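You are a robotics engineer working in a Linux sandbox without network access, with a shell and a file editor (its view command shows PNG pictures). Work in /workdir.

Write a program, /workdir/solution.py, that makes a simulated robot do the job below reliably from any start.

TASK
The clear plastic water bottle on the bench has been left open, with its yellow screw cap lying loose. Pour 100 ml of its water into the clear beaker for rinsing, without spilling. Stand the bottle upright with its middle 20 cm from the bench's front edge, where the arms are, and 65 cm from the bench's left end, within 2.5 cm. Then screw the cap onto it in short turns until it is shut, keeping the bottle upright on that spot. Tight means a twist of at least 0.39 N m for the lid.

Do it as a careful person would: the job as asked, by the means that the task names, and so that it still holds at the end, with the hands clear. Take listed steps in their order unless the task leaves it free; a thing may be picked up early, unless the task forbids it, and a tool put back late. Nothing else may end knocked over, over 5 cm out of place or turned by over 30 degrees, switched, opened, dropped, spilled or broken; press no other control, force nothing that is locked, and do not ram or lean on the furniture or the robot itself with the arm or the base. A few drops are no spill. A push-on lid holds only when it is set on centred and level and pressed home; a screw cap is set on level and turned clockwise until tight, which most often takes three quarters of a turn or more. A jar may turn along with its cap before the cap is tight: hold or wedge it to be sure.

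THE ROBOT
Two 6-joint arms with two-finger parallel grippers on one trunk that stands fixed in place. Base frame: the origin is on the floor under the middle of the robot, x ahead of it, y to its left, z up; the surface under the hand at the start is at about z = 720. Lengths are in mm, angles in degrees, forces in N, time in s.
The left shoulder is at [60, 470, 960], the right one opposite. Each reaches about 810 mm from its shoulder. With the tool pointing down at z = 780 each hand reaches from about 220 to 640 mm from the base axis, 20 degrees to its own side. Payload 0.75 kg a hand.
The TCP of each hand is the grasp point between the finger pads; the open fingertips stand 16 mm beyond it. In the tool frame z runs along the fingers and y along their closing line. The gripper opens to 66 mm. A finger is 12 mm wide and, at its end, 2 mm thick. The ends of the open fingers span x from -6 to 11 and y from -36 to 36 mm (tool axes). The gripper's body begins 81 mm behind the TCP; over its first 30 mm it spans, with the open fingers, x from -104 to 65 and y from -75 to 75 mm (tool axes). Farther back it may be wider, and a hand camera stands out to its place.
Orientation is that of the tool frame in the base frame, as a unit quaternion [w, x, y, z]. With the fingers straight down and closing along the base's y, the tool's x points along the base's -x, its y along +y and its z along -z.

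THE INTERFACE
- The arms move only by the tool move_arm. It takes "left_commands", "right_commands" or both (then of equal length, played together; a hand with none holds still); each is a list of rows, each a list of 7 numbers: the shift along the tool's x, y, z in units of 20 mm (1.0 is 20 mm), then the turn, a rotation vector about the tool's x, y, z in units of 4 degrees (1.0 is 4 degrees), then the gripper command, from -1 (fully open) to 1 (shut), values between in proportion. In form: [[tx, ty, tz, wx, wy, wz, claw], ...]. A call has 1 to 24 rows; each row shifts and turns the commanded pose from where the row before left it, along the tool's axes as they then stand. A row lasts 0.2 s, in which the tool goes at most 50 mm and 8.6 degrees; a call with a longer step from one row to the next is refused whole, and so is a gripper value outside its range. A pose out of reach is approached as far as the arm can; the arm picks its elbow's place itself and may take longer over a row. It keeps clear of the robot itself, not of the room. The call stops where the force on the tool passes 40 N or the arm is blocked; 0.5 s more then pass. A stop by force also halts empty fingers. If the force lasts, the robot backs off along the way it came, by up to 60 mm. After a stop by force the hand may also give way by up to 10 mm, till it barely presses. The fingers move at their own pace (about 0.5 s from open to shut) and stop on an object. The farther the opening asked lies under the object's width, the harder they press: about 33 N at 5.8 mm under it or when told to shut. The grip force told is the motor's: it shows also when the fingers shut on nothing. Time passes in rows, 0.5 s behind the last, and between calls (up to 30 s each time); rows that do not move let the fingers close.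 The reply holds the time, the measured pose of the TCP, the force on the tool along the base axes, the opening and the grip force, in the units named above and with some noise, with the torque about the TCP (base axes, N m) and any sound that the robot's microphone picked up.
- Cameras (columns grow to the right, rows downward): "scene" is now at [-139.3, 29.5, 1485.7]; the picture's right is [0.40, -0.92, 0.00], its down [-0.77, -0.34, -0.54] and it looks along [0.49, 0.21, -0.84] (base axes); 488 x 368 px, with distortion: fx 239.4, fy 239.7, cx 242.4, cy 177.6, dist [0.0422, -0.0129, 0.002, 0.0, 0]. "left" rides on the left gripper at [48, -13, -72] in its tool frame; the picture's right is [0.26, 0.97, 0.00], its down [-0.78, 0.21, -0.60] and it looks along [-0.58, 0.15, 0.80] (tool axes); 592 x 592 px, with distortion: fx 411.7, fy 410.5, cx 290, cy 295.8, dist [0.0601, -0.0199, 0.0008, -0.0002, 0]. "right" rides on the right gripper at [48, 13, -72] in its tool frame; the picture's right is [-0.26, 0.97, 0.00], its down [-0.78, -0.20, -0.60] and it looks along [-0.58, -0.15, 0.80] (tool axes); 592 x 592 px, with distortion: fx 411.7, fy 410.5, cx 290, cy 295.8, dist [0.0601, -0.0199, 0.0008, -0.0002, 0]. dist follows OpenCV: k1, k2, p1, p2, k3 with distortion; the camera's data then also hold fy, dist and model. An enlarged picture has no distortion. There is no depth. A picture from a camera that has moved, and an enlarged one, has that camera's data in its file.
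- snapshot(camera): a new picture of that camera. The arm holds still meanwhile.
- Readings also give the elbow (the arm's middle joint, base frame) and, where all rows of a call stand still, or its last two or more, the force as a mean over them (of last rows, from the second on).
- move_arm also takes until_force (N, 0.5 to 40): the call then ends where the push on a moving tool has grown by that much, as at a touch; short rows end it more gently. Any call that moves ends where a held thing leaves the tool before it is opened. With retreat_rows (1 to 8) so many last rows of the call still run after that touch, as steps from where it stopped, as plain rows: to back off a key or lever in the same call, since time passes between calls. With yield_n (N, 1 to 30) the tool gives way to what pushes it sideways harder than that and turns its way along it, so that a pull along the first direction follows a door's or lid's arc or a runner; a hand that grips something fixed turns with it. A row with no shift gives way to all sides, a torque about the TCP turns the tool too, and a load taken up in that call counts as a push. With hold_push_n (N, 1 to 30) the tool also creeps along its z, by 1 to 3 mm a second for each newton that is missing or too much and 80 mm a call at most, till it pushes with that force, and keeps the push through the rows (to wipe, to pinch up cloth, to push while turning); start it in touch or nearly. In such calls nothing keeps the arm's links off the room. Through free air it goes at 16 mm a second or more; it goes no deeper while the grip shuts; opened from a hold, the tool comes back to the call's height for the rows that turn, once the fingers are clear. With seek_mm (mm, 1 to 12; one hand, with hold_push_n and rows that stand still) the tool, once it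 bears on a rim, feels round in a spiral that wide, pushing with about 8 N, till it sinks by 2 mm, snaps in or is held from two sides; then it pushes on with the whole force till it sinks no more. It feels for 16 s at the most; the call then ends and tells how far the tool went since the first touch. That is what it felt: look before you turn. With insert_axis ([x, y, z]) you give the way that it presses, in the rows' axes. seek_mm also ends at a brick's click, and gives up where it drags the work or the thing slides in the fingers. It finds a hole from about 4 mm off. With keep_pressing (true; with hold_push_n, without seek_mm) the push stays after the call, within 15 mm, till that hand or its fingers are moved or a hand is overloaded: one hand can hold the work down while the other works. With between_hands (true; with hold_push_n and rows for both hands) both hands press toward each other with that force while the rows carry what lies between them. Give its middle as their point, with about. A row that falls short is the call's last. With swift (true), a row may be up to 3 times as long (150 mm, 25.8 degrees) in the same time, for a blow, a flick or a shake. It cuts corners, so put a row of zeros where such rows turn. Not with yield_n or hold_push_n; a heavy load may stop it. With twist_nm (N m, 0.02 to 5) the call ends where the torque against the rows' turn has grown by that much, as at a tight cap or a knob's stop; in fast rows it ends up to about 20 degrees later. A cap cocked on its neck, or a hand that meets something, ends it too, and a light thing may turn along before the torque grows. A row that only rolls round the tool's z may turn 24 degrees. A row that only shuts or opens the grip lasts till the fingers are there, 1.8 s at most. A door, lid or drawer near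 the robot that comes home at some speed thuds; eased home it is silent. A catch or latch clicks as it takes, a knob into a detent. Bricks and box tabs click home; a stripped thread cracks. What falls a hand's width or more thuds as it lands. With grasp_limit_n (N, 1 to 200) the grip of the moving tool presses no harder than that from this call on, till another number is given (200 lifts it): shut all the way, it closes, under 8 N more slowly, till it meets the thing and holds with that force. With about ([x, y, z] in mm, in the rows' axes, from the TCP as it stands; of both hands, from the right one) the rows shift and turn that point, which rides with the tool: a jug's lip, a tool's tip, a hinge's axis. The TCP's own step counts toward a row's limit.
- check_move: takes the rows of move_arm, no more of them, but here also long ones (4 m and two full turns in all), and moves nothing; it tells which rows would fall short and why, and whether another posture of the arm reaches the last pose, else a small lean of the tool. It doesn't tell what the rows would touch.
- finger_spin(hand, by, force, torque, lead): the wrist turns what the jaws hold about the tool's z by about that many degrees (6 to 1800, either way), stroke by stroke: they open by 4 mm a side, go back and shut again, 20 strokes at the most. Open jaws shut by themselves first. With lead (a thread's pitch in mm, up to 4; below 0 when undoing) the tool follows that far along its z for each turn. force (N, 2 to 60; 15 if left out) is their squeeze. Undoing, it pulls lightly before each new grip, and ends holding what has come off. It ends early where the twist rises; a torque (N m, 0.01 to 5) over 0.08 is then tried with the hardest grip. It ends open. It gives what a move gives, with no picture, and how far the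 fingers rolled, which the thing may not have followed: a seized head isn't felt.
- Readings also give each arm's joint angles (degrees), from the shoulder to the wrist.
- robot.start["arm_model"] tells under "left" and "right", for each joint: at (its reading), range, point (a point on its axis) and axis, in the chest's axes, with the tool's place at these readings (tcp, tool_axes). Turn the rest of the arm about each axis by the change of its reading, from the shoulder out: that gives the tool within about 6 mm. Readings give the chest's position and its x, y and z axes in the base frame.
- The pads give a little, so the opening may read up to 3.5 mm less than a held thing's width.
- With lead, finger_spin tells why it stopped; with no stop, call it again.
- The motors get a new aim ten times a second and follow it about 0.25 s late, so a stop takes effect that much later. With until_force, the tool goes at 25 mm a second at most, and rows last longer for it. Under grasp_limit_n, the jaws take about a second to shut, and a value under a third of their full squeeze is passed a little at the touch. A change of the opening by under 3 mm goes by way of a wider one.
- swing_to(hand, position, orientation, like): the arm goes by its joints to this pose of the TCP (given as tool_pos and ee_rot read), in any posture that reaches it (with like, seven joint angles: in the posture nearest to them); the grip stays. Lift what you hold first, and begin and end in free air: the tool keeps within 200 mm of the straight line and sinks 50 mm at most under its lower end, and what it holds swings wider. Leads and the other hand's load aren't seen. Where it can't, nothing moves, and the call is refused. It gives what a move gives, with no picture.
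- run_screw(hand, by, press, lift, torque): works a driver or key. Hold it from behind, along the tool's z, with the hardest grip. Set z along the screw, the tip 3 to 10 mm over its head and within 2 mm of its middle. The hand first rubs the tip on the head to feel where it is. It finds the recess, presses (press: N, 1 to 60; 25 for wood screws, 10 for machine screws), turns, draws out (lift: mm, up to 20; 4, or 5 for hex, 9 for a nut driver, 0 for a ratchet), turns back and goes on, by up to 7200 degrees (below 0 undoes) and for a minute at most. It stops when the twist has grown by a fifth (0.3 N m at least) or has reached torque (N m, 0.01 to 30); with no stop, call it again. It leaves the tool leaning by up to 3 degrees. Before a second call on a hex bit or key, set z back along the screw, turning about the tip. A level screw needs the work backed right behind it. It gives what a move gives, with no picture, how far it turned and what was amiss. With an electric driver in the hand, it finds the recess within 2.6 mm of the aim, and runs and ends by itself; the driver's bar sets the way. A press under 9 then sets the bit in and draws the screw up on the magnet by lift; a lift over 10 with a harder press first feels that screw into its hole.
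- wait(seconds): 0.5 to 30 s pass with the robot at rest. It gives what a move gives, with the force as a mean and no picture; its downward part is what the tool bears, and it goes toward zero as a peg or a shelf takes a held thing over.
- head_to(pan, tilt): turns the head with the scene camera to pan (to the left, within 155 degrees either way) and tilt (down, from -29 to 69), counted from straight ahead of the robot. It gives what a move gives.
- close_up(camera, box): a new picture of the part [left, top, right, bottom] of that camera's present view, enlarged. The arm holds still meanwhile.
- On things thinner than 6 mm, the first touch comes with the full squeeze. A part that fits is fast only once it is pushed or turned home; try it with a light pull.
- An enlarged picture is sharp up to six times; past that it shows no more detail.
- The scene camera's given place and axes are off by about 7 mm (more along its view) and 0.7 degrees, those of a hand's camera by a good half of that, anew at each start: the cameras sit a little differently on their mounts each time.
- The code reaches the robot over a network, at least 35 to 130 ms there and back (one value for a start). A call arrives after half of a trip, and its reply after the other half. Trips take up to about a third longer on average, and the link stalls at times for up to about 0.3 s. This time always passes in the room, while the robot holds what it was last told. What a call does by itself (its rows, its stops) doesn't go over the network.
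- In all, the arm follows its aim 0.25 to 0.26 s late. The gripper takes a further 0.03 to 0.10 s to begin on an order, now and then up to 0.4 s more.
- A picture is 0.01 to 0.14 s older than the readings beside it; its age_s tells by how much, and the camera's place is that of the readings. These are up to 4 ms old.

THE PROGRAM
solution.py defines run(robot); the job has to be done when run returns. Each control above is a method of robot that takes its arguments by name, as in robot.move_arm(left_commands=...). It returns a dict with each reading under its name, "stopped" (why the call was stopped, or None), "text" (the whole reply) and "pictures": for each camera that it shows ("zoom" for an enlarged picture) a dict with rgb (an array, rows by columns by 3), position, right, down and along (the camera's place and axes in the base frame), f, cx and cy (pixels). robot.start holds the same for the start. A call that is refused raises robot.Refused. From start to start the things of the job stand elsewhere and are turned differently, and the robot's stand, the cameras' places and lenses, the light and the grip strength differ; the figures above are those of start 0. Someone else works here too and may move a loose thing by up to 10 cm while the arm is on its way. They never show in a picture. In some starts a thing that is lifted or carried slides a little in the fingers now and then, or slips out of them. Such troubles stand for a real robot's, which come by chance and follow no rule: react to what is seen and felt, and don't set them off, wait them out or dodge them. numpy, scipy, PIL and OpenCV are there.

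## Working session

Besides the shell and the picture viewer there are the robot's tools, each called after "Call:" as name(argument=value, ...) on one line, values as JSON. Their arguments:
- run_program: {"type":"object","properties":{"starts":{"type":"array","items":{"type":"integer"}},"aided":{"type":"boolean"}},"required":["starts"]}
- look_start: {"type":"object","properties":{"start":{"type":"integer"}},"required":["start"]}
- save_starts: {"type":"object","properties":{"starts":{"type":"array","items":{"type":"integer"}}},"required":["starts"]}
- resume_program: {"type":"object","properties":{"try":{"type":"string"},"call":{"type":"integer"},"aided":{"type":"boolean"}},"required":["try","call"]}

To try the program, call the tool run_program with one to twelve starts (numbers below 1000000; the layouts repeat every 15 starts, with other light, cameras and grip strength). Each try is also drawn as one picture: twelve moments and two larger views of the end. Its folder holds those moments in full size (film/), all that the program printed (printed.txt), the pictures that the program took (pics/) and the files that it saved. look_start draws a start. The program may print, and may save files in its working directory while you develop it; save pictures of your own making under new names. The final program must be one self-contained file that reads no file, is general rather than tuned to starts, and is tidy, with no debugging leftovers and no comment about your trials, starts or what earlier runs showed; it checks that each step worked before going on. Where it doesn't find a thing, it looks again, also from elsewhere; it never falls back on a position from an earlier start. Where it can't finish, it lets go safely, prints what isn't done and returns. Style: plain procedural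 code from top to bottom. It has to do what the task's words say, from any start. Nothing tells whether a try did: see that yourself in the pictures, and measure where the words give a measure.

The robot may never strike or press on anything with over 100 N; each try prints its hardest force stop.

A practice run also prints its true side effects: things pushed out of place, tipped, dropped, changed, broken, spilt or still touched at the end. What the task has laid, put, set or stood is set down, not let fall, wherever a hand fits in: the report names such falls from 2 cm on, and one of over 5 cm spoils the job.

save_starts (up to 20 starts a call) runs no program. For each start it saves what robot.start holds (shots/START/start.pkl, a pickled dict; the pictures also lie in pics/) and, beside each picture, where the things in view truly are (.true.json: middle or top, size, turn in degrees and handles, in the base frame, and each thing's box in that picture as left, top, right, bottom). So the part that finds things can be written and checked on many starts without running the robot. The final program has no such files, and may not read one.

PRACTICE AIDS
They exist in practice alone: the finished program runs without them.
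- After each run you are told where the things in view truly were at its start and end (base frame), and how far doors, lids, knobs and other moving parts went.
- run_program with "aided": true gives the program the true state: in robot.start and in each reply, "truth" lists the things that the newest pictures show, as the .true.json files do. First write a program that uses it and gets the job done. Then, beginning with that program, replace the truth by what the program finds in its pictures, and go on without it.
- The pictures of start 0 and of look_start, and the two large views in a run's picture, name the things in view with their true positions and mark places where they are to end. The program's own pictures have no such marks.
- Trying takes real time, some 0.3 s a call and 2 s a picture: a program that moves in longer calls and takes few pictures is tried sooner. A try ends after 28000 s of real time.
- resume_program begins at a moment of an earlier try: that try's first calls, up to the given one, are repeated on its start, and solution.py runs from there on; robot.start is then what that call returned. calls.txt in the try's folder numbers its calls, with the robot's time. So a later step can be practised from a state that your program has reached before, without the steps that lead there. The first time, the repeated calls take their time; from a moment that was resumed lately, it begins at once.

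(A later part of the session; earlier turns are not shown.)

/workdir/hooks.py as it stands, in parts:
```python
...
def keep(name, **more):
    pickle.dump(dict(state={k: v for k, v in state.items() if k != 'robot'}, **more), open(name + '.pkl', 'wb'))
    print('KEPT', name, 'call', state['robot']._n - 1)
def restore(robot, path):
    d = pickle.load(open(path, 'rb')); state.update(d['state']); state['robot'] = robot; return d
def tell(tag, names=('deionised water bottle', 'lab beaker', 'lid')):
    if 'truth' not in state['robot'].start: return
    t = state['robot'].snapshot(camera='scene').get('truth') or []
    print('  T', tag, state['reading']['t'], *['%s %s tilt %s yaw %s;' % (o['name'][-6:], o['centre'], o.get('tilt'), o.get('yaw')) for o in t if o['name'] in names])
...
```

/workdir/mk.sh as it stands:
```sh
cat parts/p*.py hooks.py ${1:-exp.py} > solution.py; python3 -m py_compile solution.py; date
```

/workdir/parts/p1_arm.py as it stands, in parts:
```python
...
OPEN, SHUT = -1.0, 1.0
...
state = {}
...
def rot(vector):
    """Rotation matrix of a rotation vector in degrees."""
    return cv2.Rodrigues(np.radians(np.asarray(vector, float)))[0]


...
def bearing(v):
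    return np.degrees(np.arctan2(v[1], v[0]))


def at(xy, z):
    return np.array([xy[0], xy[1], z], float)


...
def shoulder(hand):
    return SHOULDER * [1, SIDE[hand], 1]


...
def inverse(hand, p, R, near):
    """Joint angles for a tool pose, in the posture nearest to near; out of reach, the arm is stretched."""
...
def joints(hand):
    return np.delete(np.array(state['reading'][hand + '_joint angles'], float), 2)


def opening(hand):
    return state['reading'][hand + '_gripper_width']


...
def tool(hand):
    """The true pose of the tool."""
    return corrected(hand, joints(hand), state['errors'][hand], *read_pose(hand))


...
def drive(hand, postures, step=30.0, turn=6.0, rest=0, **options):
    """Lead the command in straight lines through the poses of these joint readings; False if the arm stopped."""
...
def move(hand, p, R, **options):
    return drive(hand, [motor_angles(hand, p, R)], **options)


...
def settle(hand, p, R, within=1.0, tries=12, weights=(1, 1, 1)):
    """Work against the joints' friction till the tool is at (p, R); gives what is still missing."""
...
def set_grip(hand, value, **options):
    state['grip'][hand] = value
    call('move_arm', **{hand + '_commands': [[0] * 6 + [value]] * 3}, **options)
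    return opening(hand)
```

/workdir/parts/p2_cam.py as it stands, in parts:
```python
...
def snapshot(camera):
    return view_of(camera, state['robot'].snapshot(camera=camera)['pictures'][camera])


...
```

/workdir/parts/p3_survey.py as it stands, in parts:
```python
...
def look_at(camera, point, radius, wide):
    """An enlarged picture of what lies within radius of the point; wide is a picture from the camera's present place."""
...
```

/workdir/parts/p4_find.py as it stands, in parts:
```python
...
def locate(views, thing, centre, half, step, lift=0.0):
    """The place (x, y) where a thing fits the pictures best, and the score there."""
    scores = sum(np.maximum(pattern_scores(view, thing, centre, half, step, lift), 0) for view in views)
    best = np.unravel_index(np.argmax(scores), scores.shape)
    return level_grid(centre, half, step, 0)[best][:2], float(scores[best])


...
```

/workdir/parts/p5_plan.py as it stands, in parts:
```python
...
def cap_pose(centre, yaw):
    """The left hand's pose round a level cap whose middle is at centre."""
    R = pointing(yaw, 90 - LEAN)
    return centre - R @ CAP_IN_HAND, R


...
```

View /tmp/a.png

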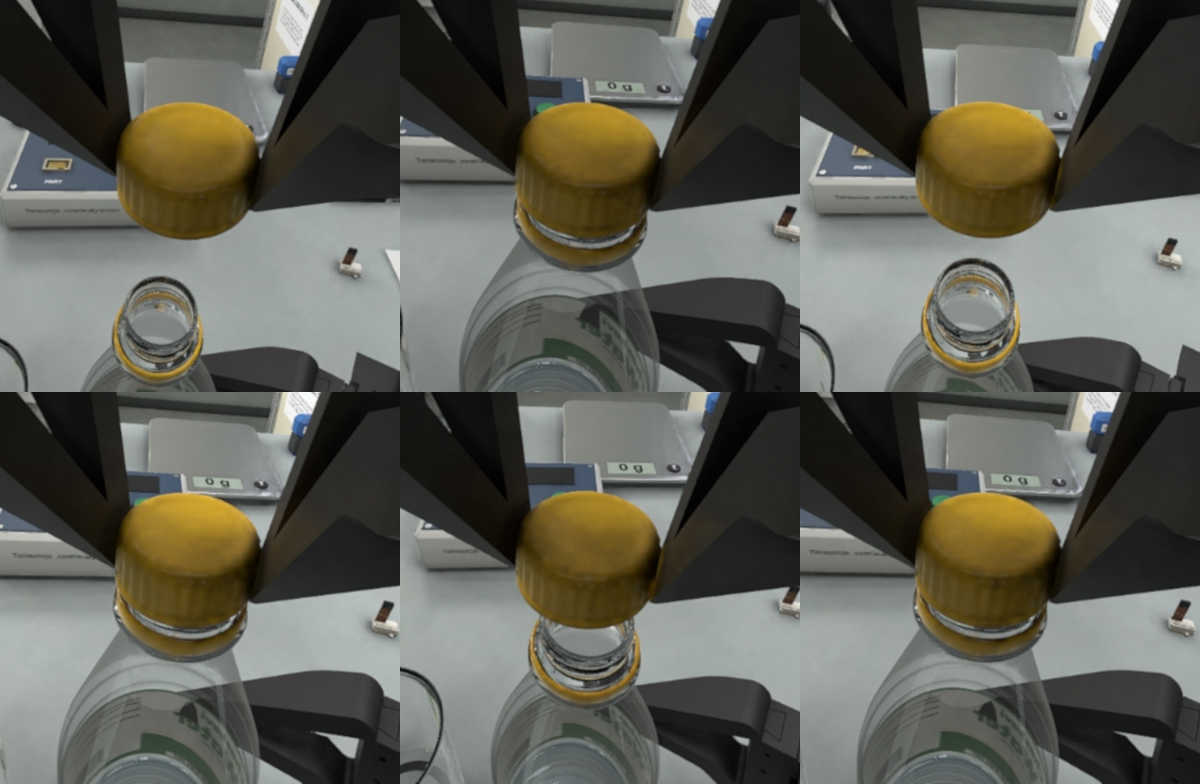

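```bash
cd /workdir
cat > exp.py <<'EOF'


def run(robot):
    global CAP_IN_HAND
    d = restore(robot, '/workdir/runs/011_start8/over.pkl')
    CAP_IN_HAND = np.array([3.4, -0.6, 12.0])
    place = np.array([457.6, 9.6]); yaw = bearing(place - shoulder('left')[:2])
    H = rot(Z * yaw)
    def report(tag):
        p, R = tool('left'); r = state['reading']
        print(tag, 'cap', H.T @ (p + R @ CAP_IN_HAND - at(place, 933)), 'yaw %.1f' % (bearing(R[:, 2]) - yaw), 'F', r['left_force'], 'tz %.2f' % (R[:, 2] @ r['left_wrist_torque']), 'R', tool('right')[0], r['right_wrist_torque'][2], opening('left'))
    move('left', *cap_pose(at(place, 985), yaw + 30), turn=4, rest=2)
    place, score = locate([snapshot('left')], 'bottle', place, 10, 0.2); print(place, score)
    move('left', *cap_pose(at(place, 965), yaw + 30), step=10)
    for z in (960, 955, 950, 946, 943, 941, 939, 937, 934, 931):
        settle('left', *cap_pose(at(place, z), yaw + 30), 0.5, 1)
        if z < 944: report(z)
    tell('seated'); keep('seated')
    for stroke in range(12):
        p, R = state['command']['left']; c = p + R @ CAP_IN_HAND
        poses = [(c - rot(-t * Z) @ R @ CAP_IN_HAND, rot(-t * Z) @ R) for t in range(5, 61, 5)]
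        ok = drive('left', [inverse('left', *pose, joints('left')) for pose in poses], twist_nm=0.6); report('turned'); tell('')
        if not ok: break
        centre = tool('left')[0] + tool('left')[1] @ CAP_IN_HAND
        set_grip('left', -0.5)
        p, R = state['command']['left']; c = p + R @ CAP_IN_HAND
        poses = [(c - rot(t * Z) @ R @ CAP_IN_HAND, rot(t * Z) @ R) for t in range(6, 61, 6)]
        drive('left', [inverse('left', *pose, joints('left')) for pose in poses], turn=8); report('back  ')
        settle('left', *cap_pose(centre, yaw + 30), 1.0, weights=(1, 1, .6))
        set_grip('left', SHUT); report('shut  ')
    snapshot('left'); look_at('scene', at(place, 930), 40, state['wide'])
    keep('turned')
EOF
./mk.sh
```

```text
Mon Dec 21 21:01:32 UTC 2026
```

```bash
cd /workdir && ls parts runs && cat exp.py && cat hooks.py
```

```text
parts:
p1_arm.py
p2_cam.py
p3_survey.py
p4_find.py
p5_plan.py
p6_job.py

runs:
002_start0
003_start0
004_start0
005_start0
005_start1
005_start4
006_start0
007_start0
008_start0
009_start0
010_start2
010_start6
010_start8
011_start8
012_start8
013_start8


def run(robot):
    global CAP_IN_HAND
    d = restore(robot, '/workdir/runs/011_start8/over.pkl')
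    CAP_IN_HAND = np.array([3.4, -0.6, 12.0])
    place = np.array([457.6, 9.6]); yaw = bearing(place - shoulder('left')[:2])
    H = rot(Z * yaw)
    def report(tag):
        p, R = tool('left'); r = state['reading']
        print(tag, 'cap', H.T @ (p + R @ CAP_IN_HAND - at(place, 933)), 'yaw %.1f' % (bearing(R[:, 2]) - yaw), 'F', r['left_force'], 'tz %.2f' % (R[:, 2] @ r['left_wrist_torque']), 'R', tool('right')[0], r['right_wrist_torque'][2], opening('left'))
    move('left', *cap_pose(at(place, 985), yaw + 30), turn=4, rest=2)
    place, score = locate([snapshot('left')], 'bottle', place, 10, 0.2); print(place, score)
    move('left', *cap_pose(at(place, 965), yaw + 30), step=10)
    for z in (960, 955, 950, 946, 943, 941, 939, 937, 934, 931):
        settle('left', *cap_pose(at(place, z), yaw + 30), 0.5, 1)
        if z < 944: report(z)
    tell('seated'); keep('seated')
    for stroke in range(12):
        p, R = state['command']['left']; c = p + R @ CAP_IN_HAND
        poses = [(c - rot(-t * Z) @ R @ CAP_IN_HAND, rot(-t * Z) @ R) for t in range(5, 61, 5)]
        ok = drive('left', [inverse('left', *pose, joints('left')) for pose in poses], twist_nm=0.6); report('turned'); tell('')
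        if not ok: break
        centre = tool('left')[0] + tool('left')[1] @ CAP_IN_HAND
        set_grip('left', -0.5)
        p, R = state['command']['left']; c = p + R @ CAP_IN_HAND
        poses = [(c - rot(t * Z) @ R @ CAP_IN_HAND, rot(t * Z) @ R) for t in range(6, 61, 6)]
        drive('left', [inverse('left', *pose, joints('left')) for pose in poses], turn=8); report('back  ')
        settle('left', *cap_pose(centre, yaw + 30), 1.0, weights=(1, 1, .6))
        set_grip('left', SHUT); report('shut  ')
    snapshot('left'); look_at('scene', at(place, 930), 40, state['wide'])
    keep('turned')
import pickle, time
np.set_printoptions(precision=2, suppress=True, linewidth=170)
def keep(name, **more):
    pickle.dump(dict(state={k: v for k, v in state.items() if k != 'robot'}, **more), open(name + '.pkl', 'wb'))
    print('KEPT', name, 'call', state['robot']._n - 1)
def restore(robot, path):
    d = pickle.load(open(path, 'rb')); state.update(d['state']); state['robot'] = robot; return d
def tell(tag, names=('deionised water bottle', 'lab beaker', 'lid')):
    if 'truth' not in state['robot'].start: return
    t = state['robot'].snapshot(camera='scene').get('truth') or []
    print('  T', tag, state['reading']['t'], *['%s %s tilt %s yaw %s;' % (o['name'][-6:], o['centre'], o.get('tilt'), o.get('yaw')) for o in t if o['name'] in names])
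import os
_view_of = view_of
def view_of(camera, picture):
    v = _view_of(camera, picture)
    if state.get('saving', True) and np.any(state['mounts'][camera]):
        os.makedirs('views', exist_ok=True)
        ok, png = cv2.imencode('.png', v['rgb'])
        pickle.dump({**v, 'rgb': png}, open('views/%03d_%s.pkl' % (state['robot']._n, camera), 'wb'))
    return v
_call = call
def call(control, **arguments):
    r = _call(control, **arguments)
    with open('log.pkl', 'ab') as f:
        pickle.dump(dict(n=state['robot']._n, control=control, args=arguments, reading={k: v for k, v in r.items() if k not in ('pictures', 'text')}, cmd=dict(state['command'])), f)
    return r
```

```bash
cd /workdir && cat parts/p1_arm.py parts/p2_cam.py parts/p3_survey.py
```

```text
"""Pour 100 ml from the bottle into the beaker, stand the bottle on its spot and screw its cap on."""
import cv2
import numpy as np
from scipy.optimize import least_squares
from scipy.spatial.transform import Rotation

X, Y, Z = np.eye(3)

# The robot (mm, degrees).
SIDE = {'left': 1.0, 'right': -1.0}
SHOULDER = np.array([60.0, 470.0, 960.0])
UPPER_ARM = np.array([59.55, 0.0, 300.0])
FOREARM, WRIST_TO_TCP = 300.0, 199.8
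JOINT_LOW = np.array([-165, -95, 12, -165, -96, -165])
JOINT_HIGH = np.array([165, 62, 168, 165, 117, 165])
TOOL_AXES = np.array([[0.0, 0, 1], [0, 1, 0], [-1, 0, 0]])
STICKING = np.array([0.1, 0.4, 0.2, 0.1, 0.1, 0.1])
PLATFORM_FRONT, PLATFORM_TOP = 185.0, 835.0
OPEN, SHUT = -1.0, 1.0

# The things (mm). Heights count from the bench.
BENCH_Z = 720.0
BOTTLE_RADIUS, BOTTLE_HEIGHT, RING_RADIUS, RING_HEIGHT = 32.0, 213.0, 14.5, 199.5
BEAKER_RADIUS, BEAKER_HEIGHT, BEAKER_FOOT_RADIUS = 34.5, 94.3, 24.0
BEAKER_BORE, BEAKER_FLOOR, MENISCUS = 32.6, 2.3, 1.1
CAP_RADIUS, CAP_HEIGHT = 16.0, 13.0
# How each thing looks from above: at each height, circles (radius, weight) that are or are not yellow or dark.
PATTERNS = {
    'bottle': [(RING_HEIGHT, [(RING_RADIUS, 1.0), (3, -0.5), (23, -1.0)])],
    'cap': [(CAP_HEIGHT / 2, [(5, 0.3), (CAP_RADIUS - 2, 0.7), (CAP_RADIUS + 5, -0.3), (CAP_RADIUS + 14, -0.7)])],
    'beaker': [(BEAKER_HEIGHT, [(BEAKER_RADIUS, 0.6), (BEAKER_RADIUS - 5, -0.3), (BEAKER_RADIUS + 5, -0.3)]),
               (1.5, [(BEAKER_FOOT_RADIUS, 0.5), (BEAKER_FOOT_RADIUS - 8, -0.25), (BEAKER_FOOT_RADIUS + 6, -0.25)])],
    'beaker foot': [(1.5, [(BEAKER_FOOT_RADIUS + off, weight) for off, weight in ((-2.8, -0.5), (-1.3, 0.5), (1.3, 0.5), (2.8, -0.5))])]}
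SURE = {'bottle': 0.45, 'cap': 0.75, 'beaker': 0.35}

# What is known at present: the last readings, the commanded poses and the calibration.
state = {}


class Trouble(Exception):
    """A step did not work, and the job cannot go on."""


# ---------------------------------------------------------------- geometry

def rot(vector):
    """Rotation matrix of a rotation vector in degrees."""
    return cv2.Rodrigues(np.radians(np.asarray(vector, float)))[0]


def rotvec(matrix):
    return Rotation.from_matrix(matrix).as_rotvec(degrees=True)


def unit(v):
    return v / np.linalg.norm(v, axis=-1, keepdims=True)


def heading(yaw):
    return rot(Z * yaw) @ X


def bearing(v):
    return np.degrees(np.arctan2(v[1], v[0]))


def at(xy, z):
    return np.array([xy[0], xy[1], z], float)


def pointing(yaw, pitch, roll=0.0):
    """Tool orientation with the fingers toward yaw and pitch degrees under the horizon."""
    return rot(Z * yaw) @ rot(Y * pitch) @ rot(X * roll) @ TOOL_AXES


def shoulder(hand):
    return SHOULDER * [1, SIDE[hand], 1]


def forward(hand, q):
    """Tool pose at the six joint angles q."""
    s = SIDE[hand]
    R = rot(-s * q[0] * Z) @ rot(q[1] * Y)
    p = shoulder(hand) + R @ UPPER_ARM
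    R = R @ rot((q[2] - 90) * Y)
    p = p + FOREARM * R[:, 0]
    R = R @ rot(-s * q[3] * X) @ rot(q[4] * Y) @ rot(-s * q[5] * X)
    return p + WRIST_TO_TCP * R[:, 0], R @ TOOL_AXES


def inverse(hand, p, R, near):
    """Joint angles for a tool pose, in the posture nearest to near; out of reach, the arm is stretched."""
    s = SIDE[hand]
    w = p - WRIST_TO_TCP * R[:, 2] - shoulder(hand)
    upper, d = np.linalg.norm(UPPER_ARM), np.linalg.norm(w)
    lift = np.arccos(np.clip((upper ** 2 + d ** 2 - FOREARM ** 2) / (2 * upper * d), -1, 1))
    bend = np.arccos(np.clip((upper ** 2 + FOREARM ** 2 - d ** 2) / (2 * upper * FOREARM), -1, 1))
    rise = np.degrees(np.arcsin(w[2] / d) + lift)
    drop = 180 - rise - np.degrees(bend)
    q2 = bearing(UPPER_ARM[[0, 2]]) - rise
    W = (rot(Z * bearing(w)) @ rot(Y * drop)).T @ R @ TOOL_AXES.T
    a, b, c = bearing([-W[2, 0], W[1, 0]]), np.degrees(np.arccos(np.clip(W[0, 0], -1, 1))), bearing([W[0, 2], W[0, 1]])
    both = np.array([[-s * bearing(w), q2, 90 + drop - q2, -s * (a + k), b * (1 - k / 90), -s * (c + k)] for k in (0, 180)])
    both = (both + 180) % 360 - 180
    return both[np.argmin(np.abs(both - near).sum(axis=1))]


def joint_margin(q):
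    return min((q - JOINT_LOW).min(), (JOINT_HIGH - q).min())


# ---------------------------------------------------------------- moving the arms

def call(control, **arguments):
    state['reading'] = getattr(state['robot'], control)(**arguments)
    return state['reading']


def joints(hand):
    return np.delete(np.array(state['reading'][hand + '_joint angles'], float), 2)


def opening(hand):
    return state['reading'][hand + '_gripper_width']


def read_pose(hand):
    w, x, y, z = state['reading'][hand + '_ee_rot']
    return np.array(state['reading'][hand + '_tool_pos'], float), Rotation.from_quat([x, y, z, w]).as_matrix()


def corrected(hand, q, errors, p, R):
    """Where a frame that rides on the tool truly is, when it reads (p, R) at the joint readings q.

    errors holds the zero errors of the six joints, then the tilt and the shift of the arm's foot.
    """
    p0, R0 = forward(hand, q)
    p1, R1 = forward(hand, q + errors[:6])
    tilt = rot(errors[6:9])
    return shoulder(hand) + errors[9:] + tilt @ (p1 + R1 @ R0.T @ (p - p0) - shoulder(hand)), tilt @ R1 @ R0.T @ R


def tool(hand):
    """The true pose of the tool."""
    return corrected(hand, joints(hand), state['errors'][hand], *read_pose(hand))


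def motor_angles(hand, p, R, near=None):
    """The joint readings at which the tool truly is at (p, R)."""
    errors = state['errors'][hand]
    back = rot(errors[6:9]).T
    p = shoulder(hand) + back @ (p - shoulder(hand) - errors[9:])
    return inverse(hand, p, back @ R, joints(hand) if near is None else near) - errors[:6]


def rows_between(hand, start, end, step, turn):
    (p0, R0), (p1, R1) = start, end
    spin = rotvec(R0.T @ R1)
    n = int(np.ceil(max(np.linalg.norm(p1 - p0) / step, np.linalg.norm(spin) / turn, 1e-6)))
    return [[*((R0 @ rot(spin * i / n)).T @ (p1 - p0) / (20 * n)), *(spin / (4 * n)), state['grip'][hand]] for i in range(n)]


def drive(hand, postures, step=30.0, turn=6.0, rest=0, **options):
    """Lead the command in straight lines through the poses of these joint readings; False if the arm stopped."""
    poses = [state['command'][hand]] + [forward(hand, q) for q in postures]
    rows = [row for a, b in zip(poses, poses[1:]) for row in rows_between(hand, a, b, step, turn)]
    rows = np.array(rows + [[0] * 6 + [state['grip'][hand]]] * rest, float)
    for part in np.array_split(rows, -(-len(rows) // 24)):
        if call('move_arm', **{hand + '_commands': part.tolist()}, **options)['stopped']:
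            print('stopped:', state['reading']['stopped'])
            state['command'][hand] = read_pose(hand)
            return False
    state['command'][hand] = poses[-1]
    return True


def move(hand, p, R, **options):
    return drive(hand, [motor_angles(hand, p, R)], **options)


def nudge(hand, shift, **options):
    """Shift the command, so that the joints' present lag is kept."""
    p, R = state['command'][hand]
    return drive(hand, [inverse(hand, p + shift, R, joints(hand))], **options)


def settle(hand, p, R, within=1.0, tries=12, weights=(1, 1, 1)):
    """Work against the joints' friction till the tool is at (p, R); gives what is still missing."""
    goal, before, gain = motor_angles(hand, p, R), np.full(6, np.inf), np.full(6, 0.8)
    for _ in range(tries):
        here, axes = tool(hand)
        if np.linalg.norm((p - here) * weights) < within and np.linalg.norm(rotvec(R @ axes.T)) < 0.6 + 0.2 * within:
            break
        now = inverse(hand, *read_pose(hand), goal)
        gain = np.where(np.abs(now - before) < 0.3 * np.abs(goal - now), np.minimum(gain * 1.6, 4), 0.8)
        extra = np.clip((gain - 0.8) * (goal - now), -STICKING, STICKING)
        before = now
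        if not drive(hand, [inverse(hand, *state['command'][hand], goal) + 0.8 * (goal - now) + extra]):
            break
    if tries > 3: print('settle', hand, _, (p - tool(hand)[0]).round(1), rotvec(R @ tool(hand)[1].T).round(1))
    return p - tool(hand)[0]


def glide(hand, p, R, step=6.0, within=1.0, weights=(1, 1, 1)):
    """Go to (p, R) in short steps that keep to the straight line."""
    start = tool(hand)[0]
    parts = int(np.ceil(np.linalg.norm(p - start) / step))
    for point in np.linspace(start, p, parts + 1)[1:-1]:
        settle(hand, point, R, 2 * within, 3, weights)
    return settle(hand, p, R, within, 12, weights)


def swing(hand, q):
    """Go by the joints to the posture q, in free air."""
    p, R = forward(hand, q)
    call('swing_to', hand=hand, position=p.tolist(), orientation=np.roll(Rotation.from_matrix(R).as_quat(), 1).tolist(),
         like=np.insert(q, 2, 0.0).tolist())
    state['command'][hand] = (p, R)


def set_grip(hand, value, **options):
    state['grip'][hand] = value
    call('move_arm', **{hand + '_commands': [[0] * 6 + [value]] * 3}, **options)
    return opening(hand)


# ---------------------------------------------------------------- cameras

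def view_of(camera, picture):
    """A picture with its lens and the pose that the camera has by the calibration."""
    view = dict(camera=camera, rgb=np.ascontiguousarray(picture['rgb']), dist=np.array(picture.get('dist', np.zeros(5)), float),
                K=np.array([[picture['f'], 0, picture['cx']], [0, picture.get('fy', picture['f']), picture['cy']], [0, 0, 1]]),
                read=(np.array(picture['position'], float),
                      Rotation.from_matrix(np.array([picture[k] for k in ('right', 'down', 'along')]).T).as_matrix()),
                q=joints(camera) if camera in SIDE else None)
    view['p'], view['R'] = camera_pose(view, state['errors'].get(camera), state['mounts'][camera])
    return view


def camera_pose(view, errors, mount):
    p, R = view['read']
    p, R = p + R @ mount[3:], R @ rot(mount[:3])
    return (p, R) if view['q'] is None else corrected(view['camera'], view['q'], errors, p, R)


def snapshot(camera):
    return view_of(camera, state['robot'].snapshot(camera=camera)['pictures'][camera])


def close_up(camera, box):
    return view_of(camera, state['robot'].close_up(camera=camera, box=[int(round(v)) for v in box])['pictures']['zoom'])


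def project(view, points):
    """Pixels of points (any shape by 3) in the base frame."""
    local = (np.asarray(points, float) - view['p']) @ view['R']
    depth = np.maximum(local[..., 2], 1e-3)
    x, y = np.clip(local[..., 0] / depth, -1.6, 1.6), np.clip(local[..., 1] / depth, -1.6, 1.6)
    k1, k2, p1, p2 = view['dist'][:4]
    r2 = x * x + y * y
    radial = 1 + k1 * r2 + k2 * r2 * r2
    u, v = x * radial + 2 * p1 * x * y + p2 * (r2 + 2 * x * x), y * radial + p1 * (r2 + 2 * y * y) + 2 * p2 * x * y
    return np.stack([u, v], axis=-1) * np.diag(view['K'])[:2] + view['K'][:2, 2]


def sight_lines(view, pixels):
    """Directions of pixels in the camera's own axes."""
    flat = cv2.undistortPoints(np.array(pixels, float).reshape(-1, 1, 2), view['K'], view['dist'])[:, 0]
    return np.c_[flat, np.ones(len(flat))]


def on_level(view, pixels, z):
    """Points at the height z that show at these pixels."""
    rays = sight_lines(view, pixels) @ view['R'].T
    return view['p'] + rays * ((z - view['p'][2]) / rays[:, 2:])


# ---------------------------------------------------------------- calibration

def landmarks(view):
    """SIFT features, leaving out the black parts of the robot."""
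    grey = cv2.cvtColor(view['rgb'], cv2.COLOR_RGB2GRAY)
    black = cv2.morphologyEx((grey < 0.4 * np.percentile(grey, 80)).astype(np.uint8), cv2.MORPH_OPEN, np.ones((21, 21)))
    sift = cv2.SIFT_create(nfeatures=1200, contrastThreshold=0.012, enable_precise_upscale=True)
    points, traits = sift.detectAndCompute(grey, 1 - cv2.dilate(black, np.ones((9, 9))))
    return sight_lines(view, [k.pt for k in points]), np.sqrt(traits / traits.sum(axis=1, keepdims=True))


def matched_lines(views):
    """For all pairs of views, the sight lines that meet: first view, second view, first line, second line."""
    found = [landmarks(view) for view in views]
    pairs = []
    for i, (lines_i, traits_i) in enumerate(found):
        for j, (lines_j, traits_j) in enumerate(found[:i]):
            if np.linalg.norm(views[i]['p'] - views[j]['p']) < 20:
                continue
            likeness = traits_i @ traits_j.T
            second, first = np.sqrt(np.abs(1 - np.partition(likeness, -2, axis=1)[:, -2:])).T
            clear = first < 0.75 * second
            a, b = lines_i[clear], lines_j[likeness.argmax(axis=1)[clear]]
            moved = np.linalg.norm(a - b, axis=1) > 0.01
            a, b = a[moved], b[moved]
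            agree = cv2.findEssentialMat(a[:, :2], b[:, :2], np.eye(3), cv2.RANSAC, 0.999, 0.0025)[1] if len(a) >= 12 else None
            if agree is not None and agree.sum() >= 12:
                pairs += [(i, j, u, v) for u, v, ok in zip(a, b, agree.ravel()) if ok]
    return [np.array(column) for column in zip(*pairs)]


def fit_calibration(views):
    """Find the joints' zero errors and the cameras' mounts with which the sight lines meet; gives their uncertainty."""
    first, second, lines_a, lines_b = matched_lines(views)
    arm, mount = [1.0, 0.4, 0.4, 4, 2, 3, 0.3, 0.3, 0.1, 4, 4, 3], [0.3] * 3 + [4.0] * 3
    spread = np.array(arm + arm + mount + mount + [0.6] * 3 + [6.0] * 3)

    def unpack(x):
        x = x * spread
        return dict(zip(SIDE, x[:24].reshape(2, 12))), dict(zip((*SIDE, 'scene'), x[24:].reshape(3, 6)))

    def misses(x):
        errors, mounts = unpack(x)
        poses = [camera_pose(view, errors.get(view['camera']), mounts[view['camera']]) for view in views]
        p, R = np.array([pose[0] for pose in poses]), np.array([pose[1] for pose in poses])
        a, b = np.einsum('nij,nj->ni', R[first], lines_a), np.einsum('nij,nj->ni', R[second], lines_b)
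        across_a, across_b = np.cross(p[first] - p[second], a), np.cross(p[first] - p[second], b)
        return 600 * (across_a * b).sum(axis=1) / np.sqrt((across_a ** 2 + across_b ** 2).sum(axis=1))

    x = np.zeros(len(spread))
    for scale in (30, 10, 3, 1.5, 0.8, 0.6, 0.6, 0.6):
        weight = 0.5 * scale / (scale ** 2 + misses(x) ** 2)
        fit = least_squares(lambda x: np.r_[misses(x) * weight, x], x, max_nfev=3)
        x = fit.x
    state['errors'], state['mounts'] = unpack(x)
    for view in views:
        view['p'], view['R'] = camera_pose(view, state['errors'].get(view['camera']), state['mounts'][view['camera']])
    doubt = np.sqrt(np.diag(np.linalg.inv(fit.jac.T @ fit.jac))) * spread
    print('calib', len(first), np.median(np.abs(misses(x))), (np.abs(misses(x)) < 1).mean(), 'doubt', doubt[[3, 4, 15, 16]].round(2))
    return doubt


PARKED = np.array([-6.0, -24, 112, 0, 82, 0])
SURVEY = np.array([[26, -4, 100, 0, 77, -14], [31, 22, 62, -7, 89, -51], [45, 14, 88, -35, 75, -31], [66, 39, 46, -33, 105, -1],
                   [63, 38, 45, -11, 89, 39], [46, 31, 61, 9, 67, 49], [46, 33, 49, -8, 97, 13], [28, 29, 66, 36, 72, 15],
                   [34, 2, 104, 20, 52, 27]], float)
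LOOK_BACK = np.array([39.0, 14, 81, 0, 85, -114])


def travel(hand, q, rest=0):
    """Go to the posture q with all joints turning evenly."""
    start = inverse(hand, *state['command'][hand], joints(hand))
    parts = int(np.abs(q - start).max() / 15) + 1
    return drive(hand, np.linspace(start, q, parts + 1)[1:], step=45, turn=8, rest=rest)


def survey():
    call('head_to', pan=0, tilt=48)
    for hand in SIDE:
        travel(hand, PARKED)
    views = [snapshot('scene')]
    state['wide'] = views[0]
    for centre, radius in (([450, 0, 760], 380), ([620, 200, 760], 230), ([620, -220, 760], 230), ([400, 660, 720], 250)):
        views.append(look_at('scene', centre, radius, views[0]))
    for hand in SIDE:
        for q in [*SURVEY, LOOK_BACK]:
            travel(hand, q, rest=2)
            views.append(snapshot(hand))
        travel(hand, PARKED)
    fit_calibration(views)
    return views


def look_at(camera, point, radius, wide):
    """An enlarged picture of what lies within radius of the point; wide is a picture from the camera's present place."""
    height, width = wide['rgb'].shape[:2]
    half = wide['K'][0, 0] * radius / ((np.asarray(point) - wide['p']) @ wide['R'][:, 2])
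    half = np.clip(half, width / 12, width / 2) * np.array([1, height / width])
    centre = np.clip(project(wide, point), half, [width, height] - half)
    return close_up(camera, [*(centre - half), *(centre + half)])


def begin(robot):
    state.update(robot=robot, reading=robot.start, grip={hand: OPEN for hand in SIDE},
                 errors={hand: np.zeros(12) for hand in SIDE}, mounts={camera: np.zeros(6) for camera in (*SIDE, 'scene')})
    state['command'] = {hand: read_pose(hand) for hand in SIDE}
```

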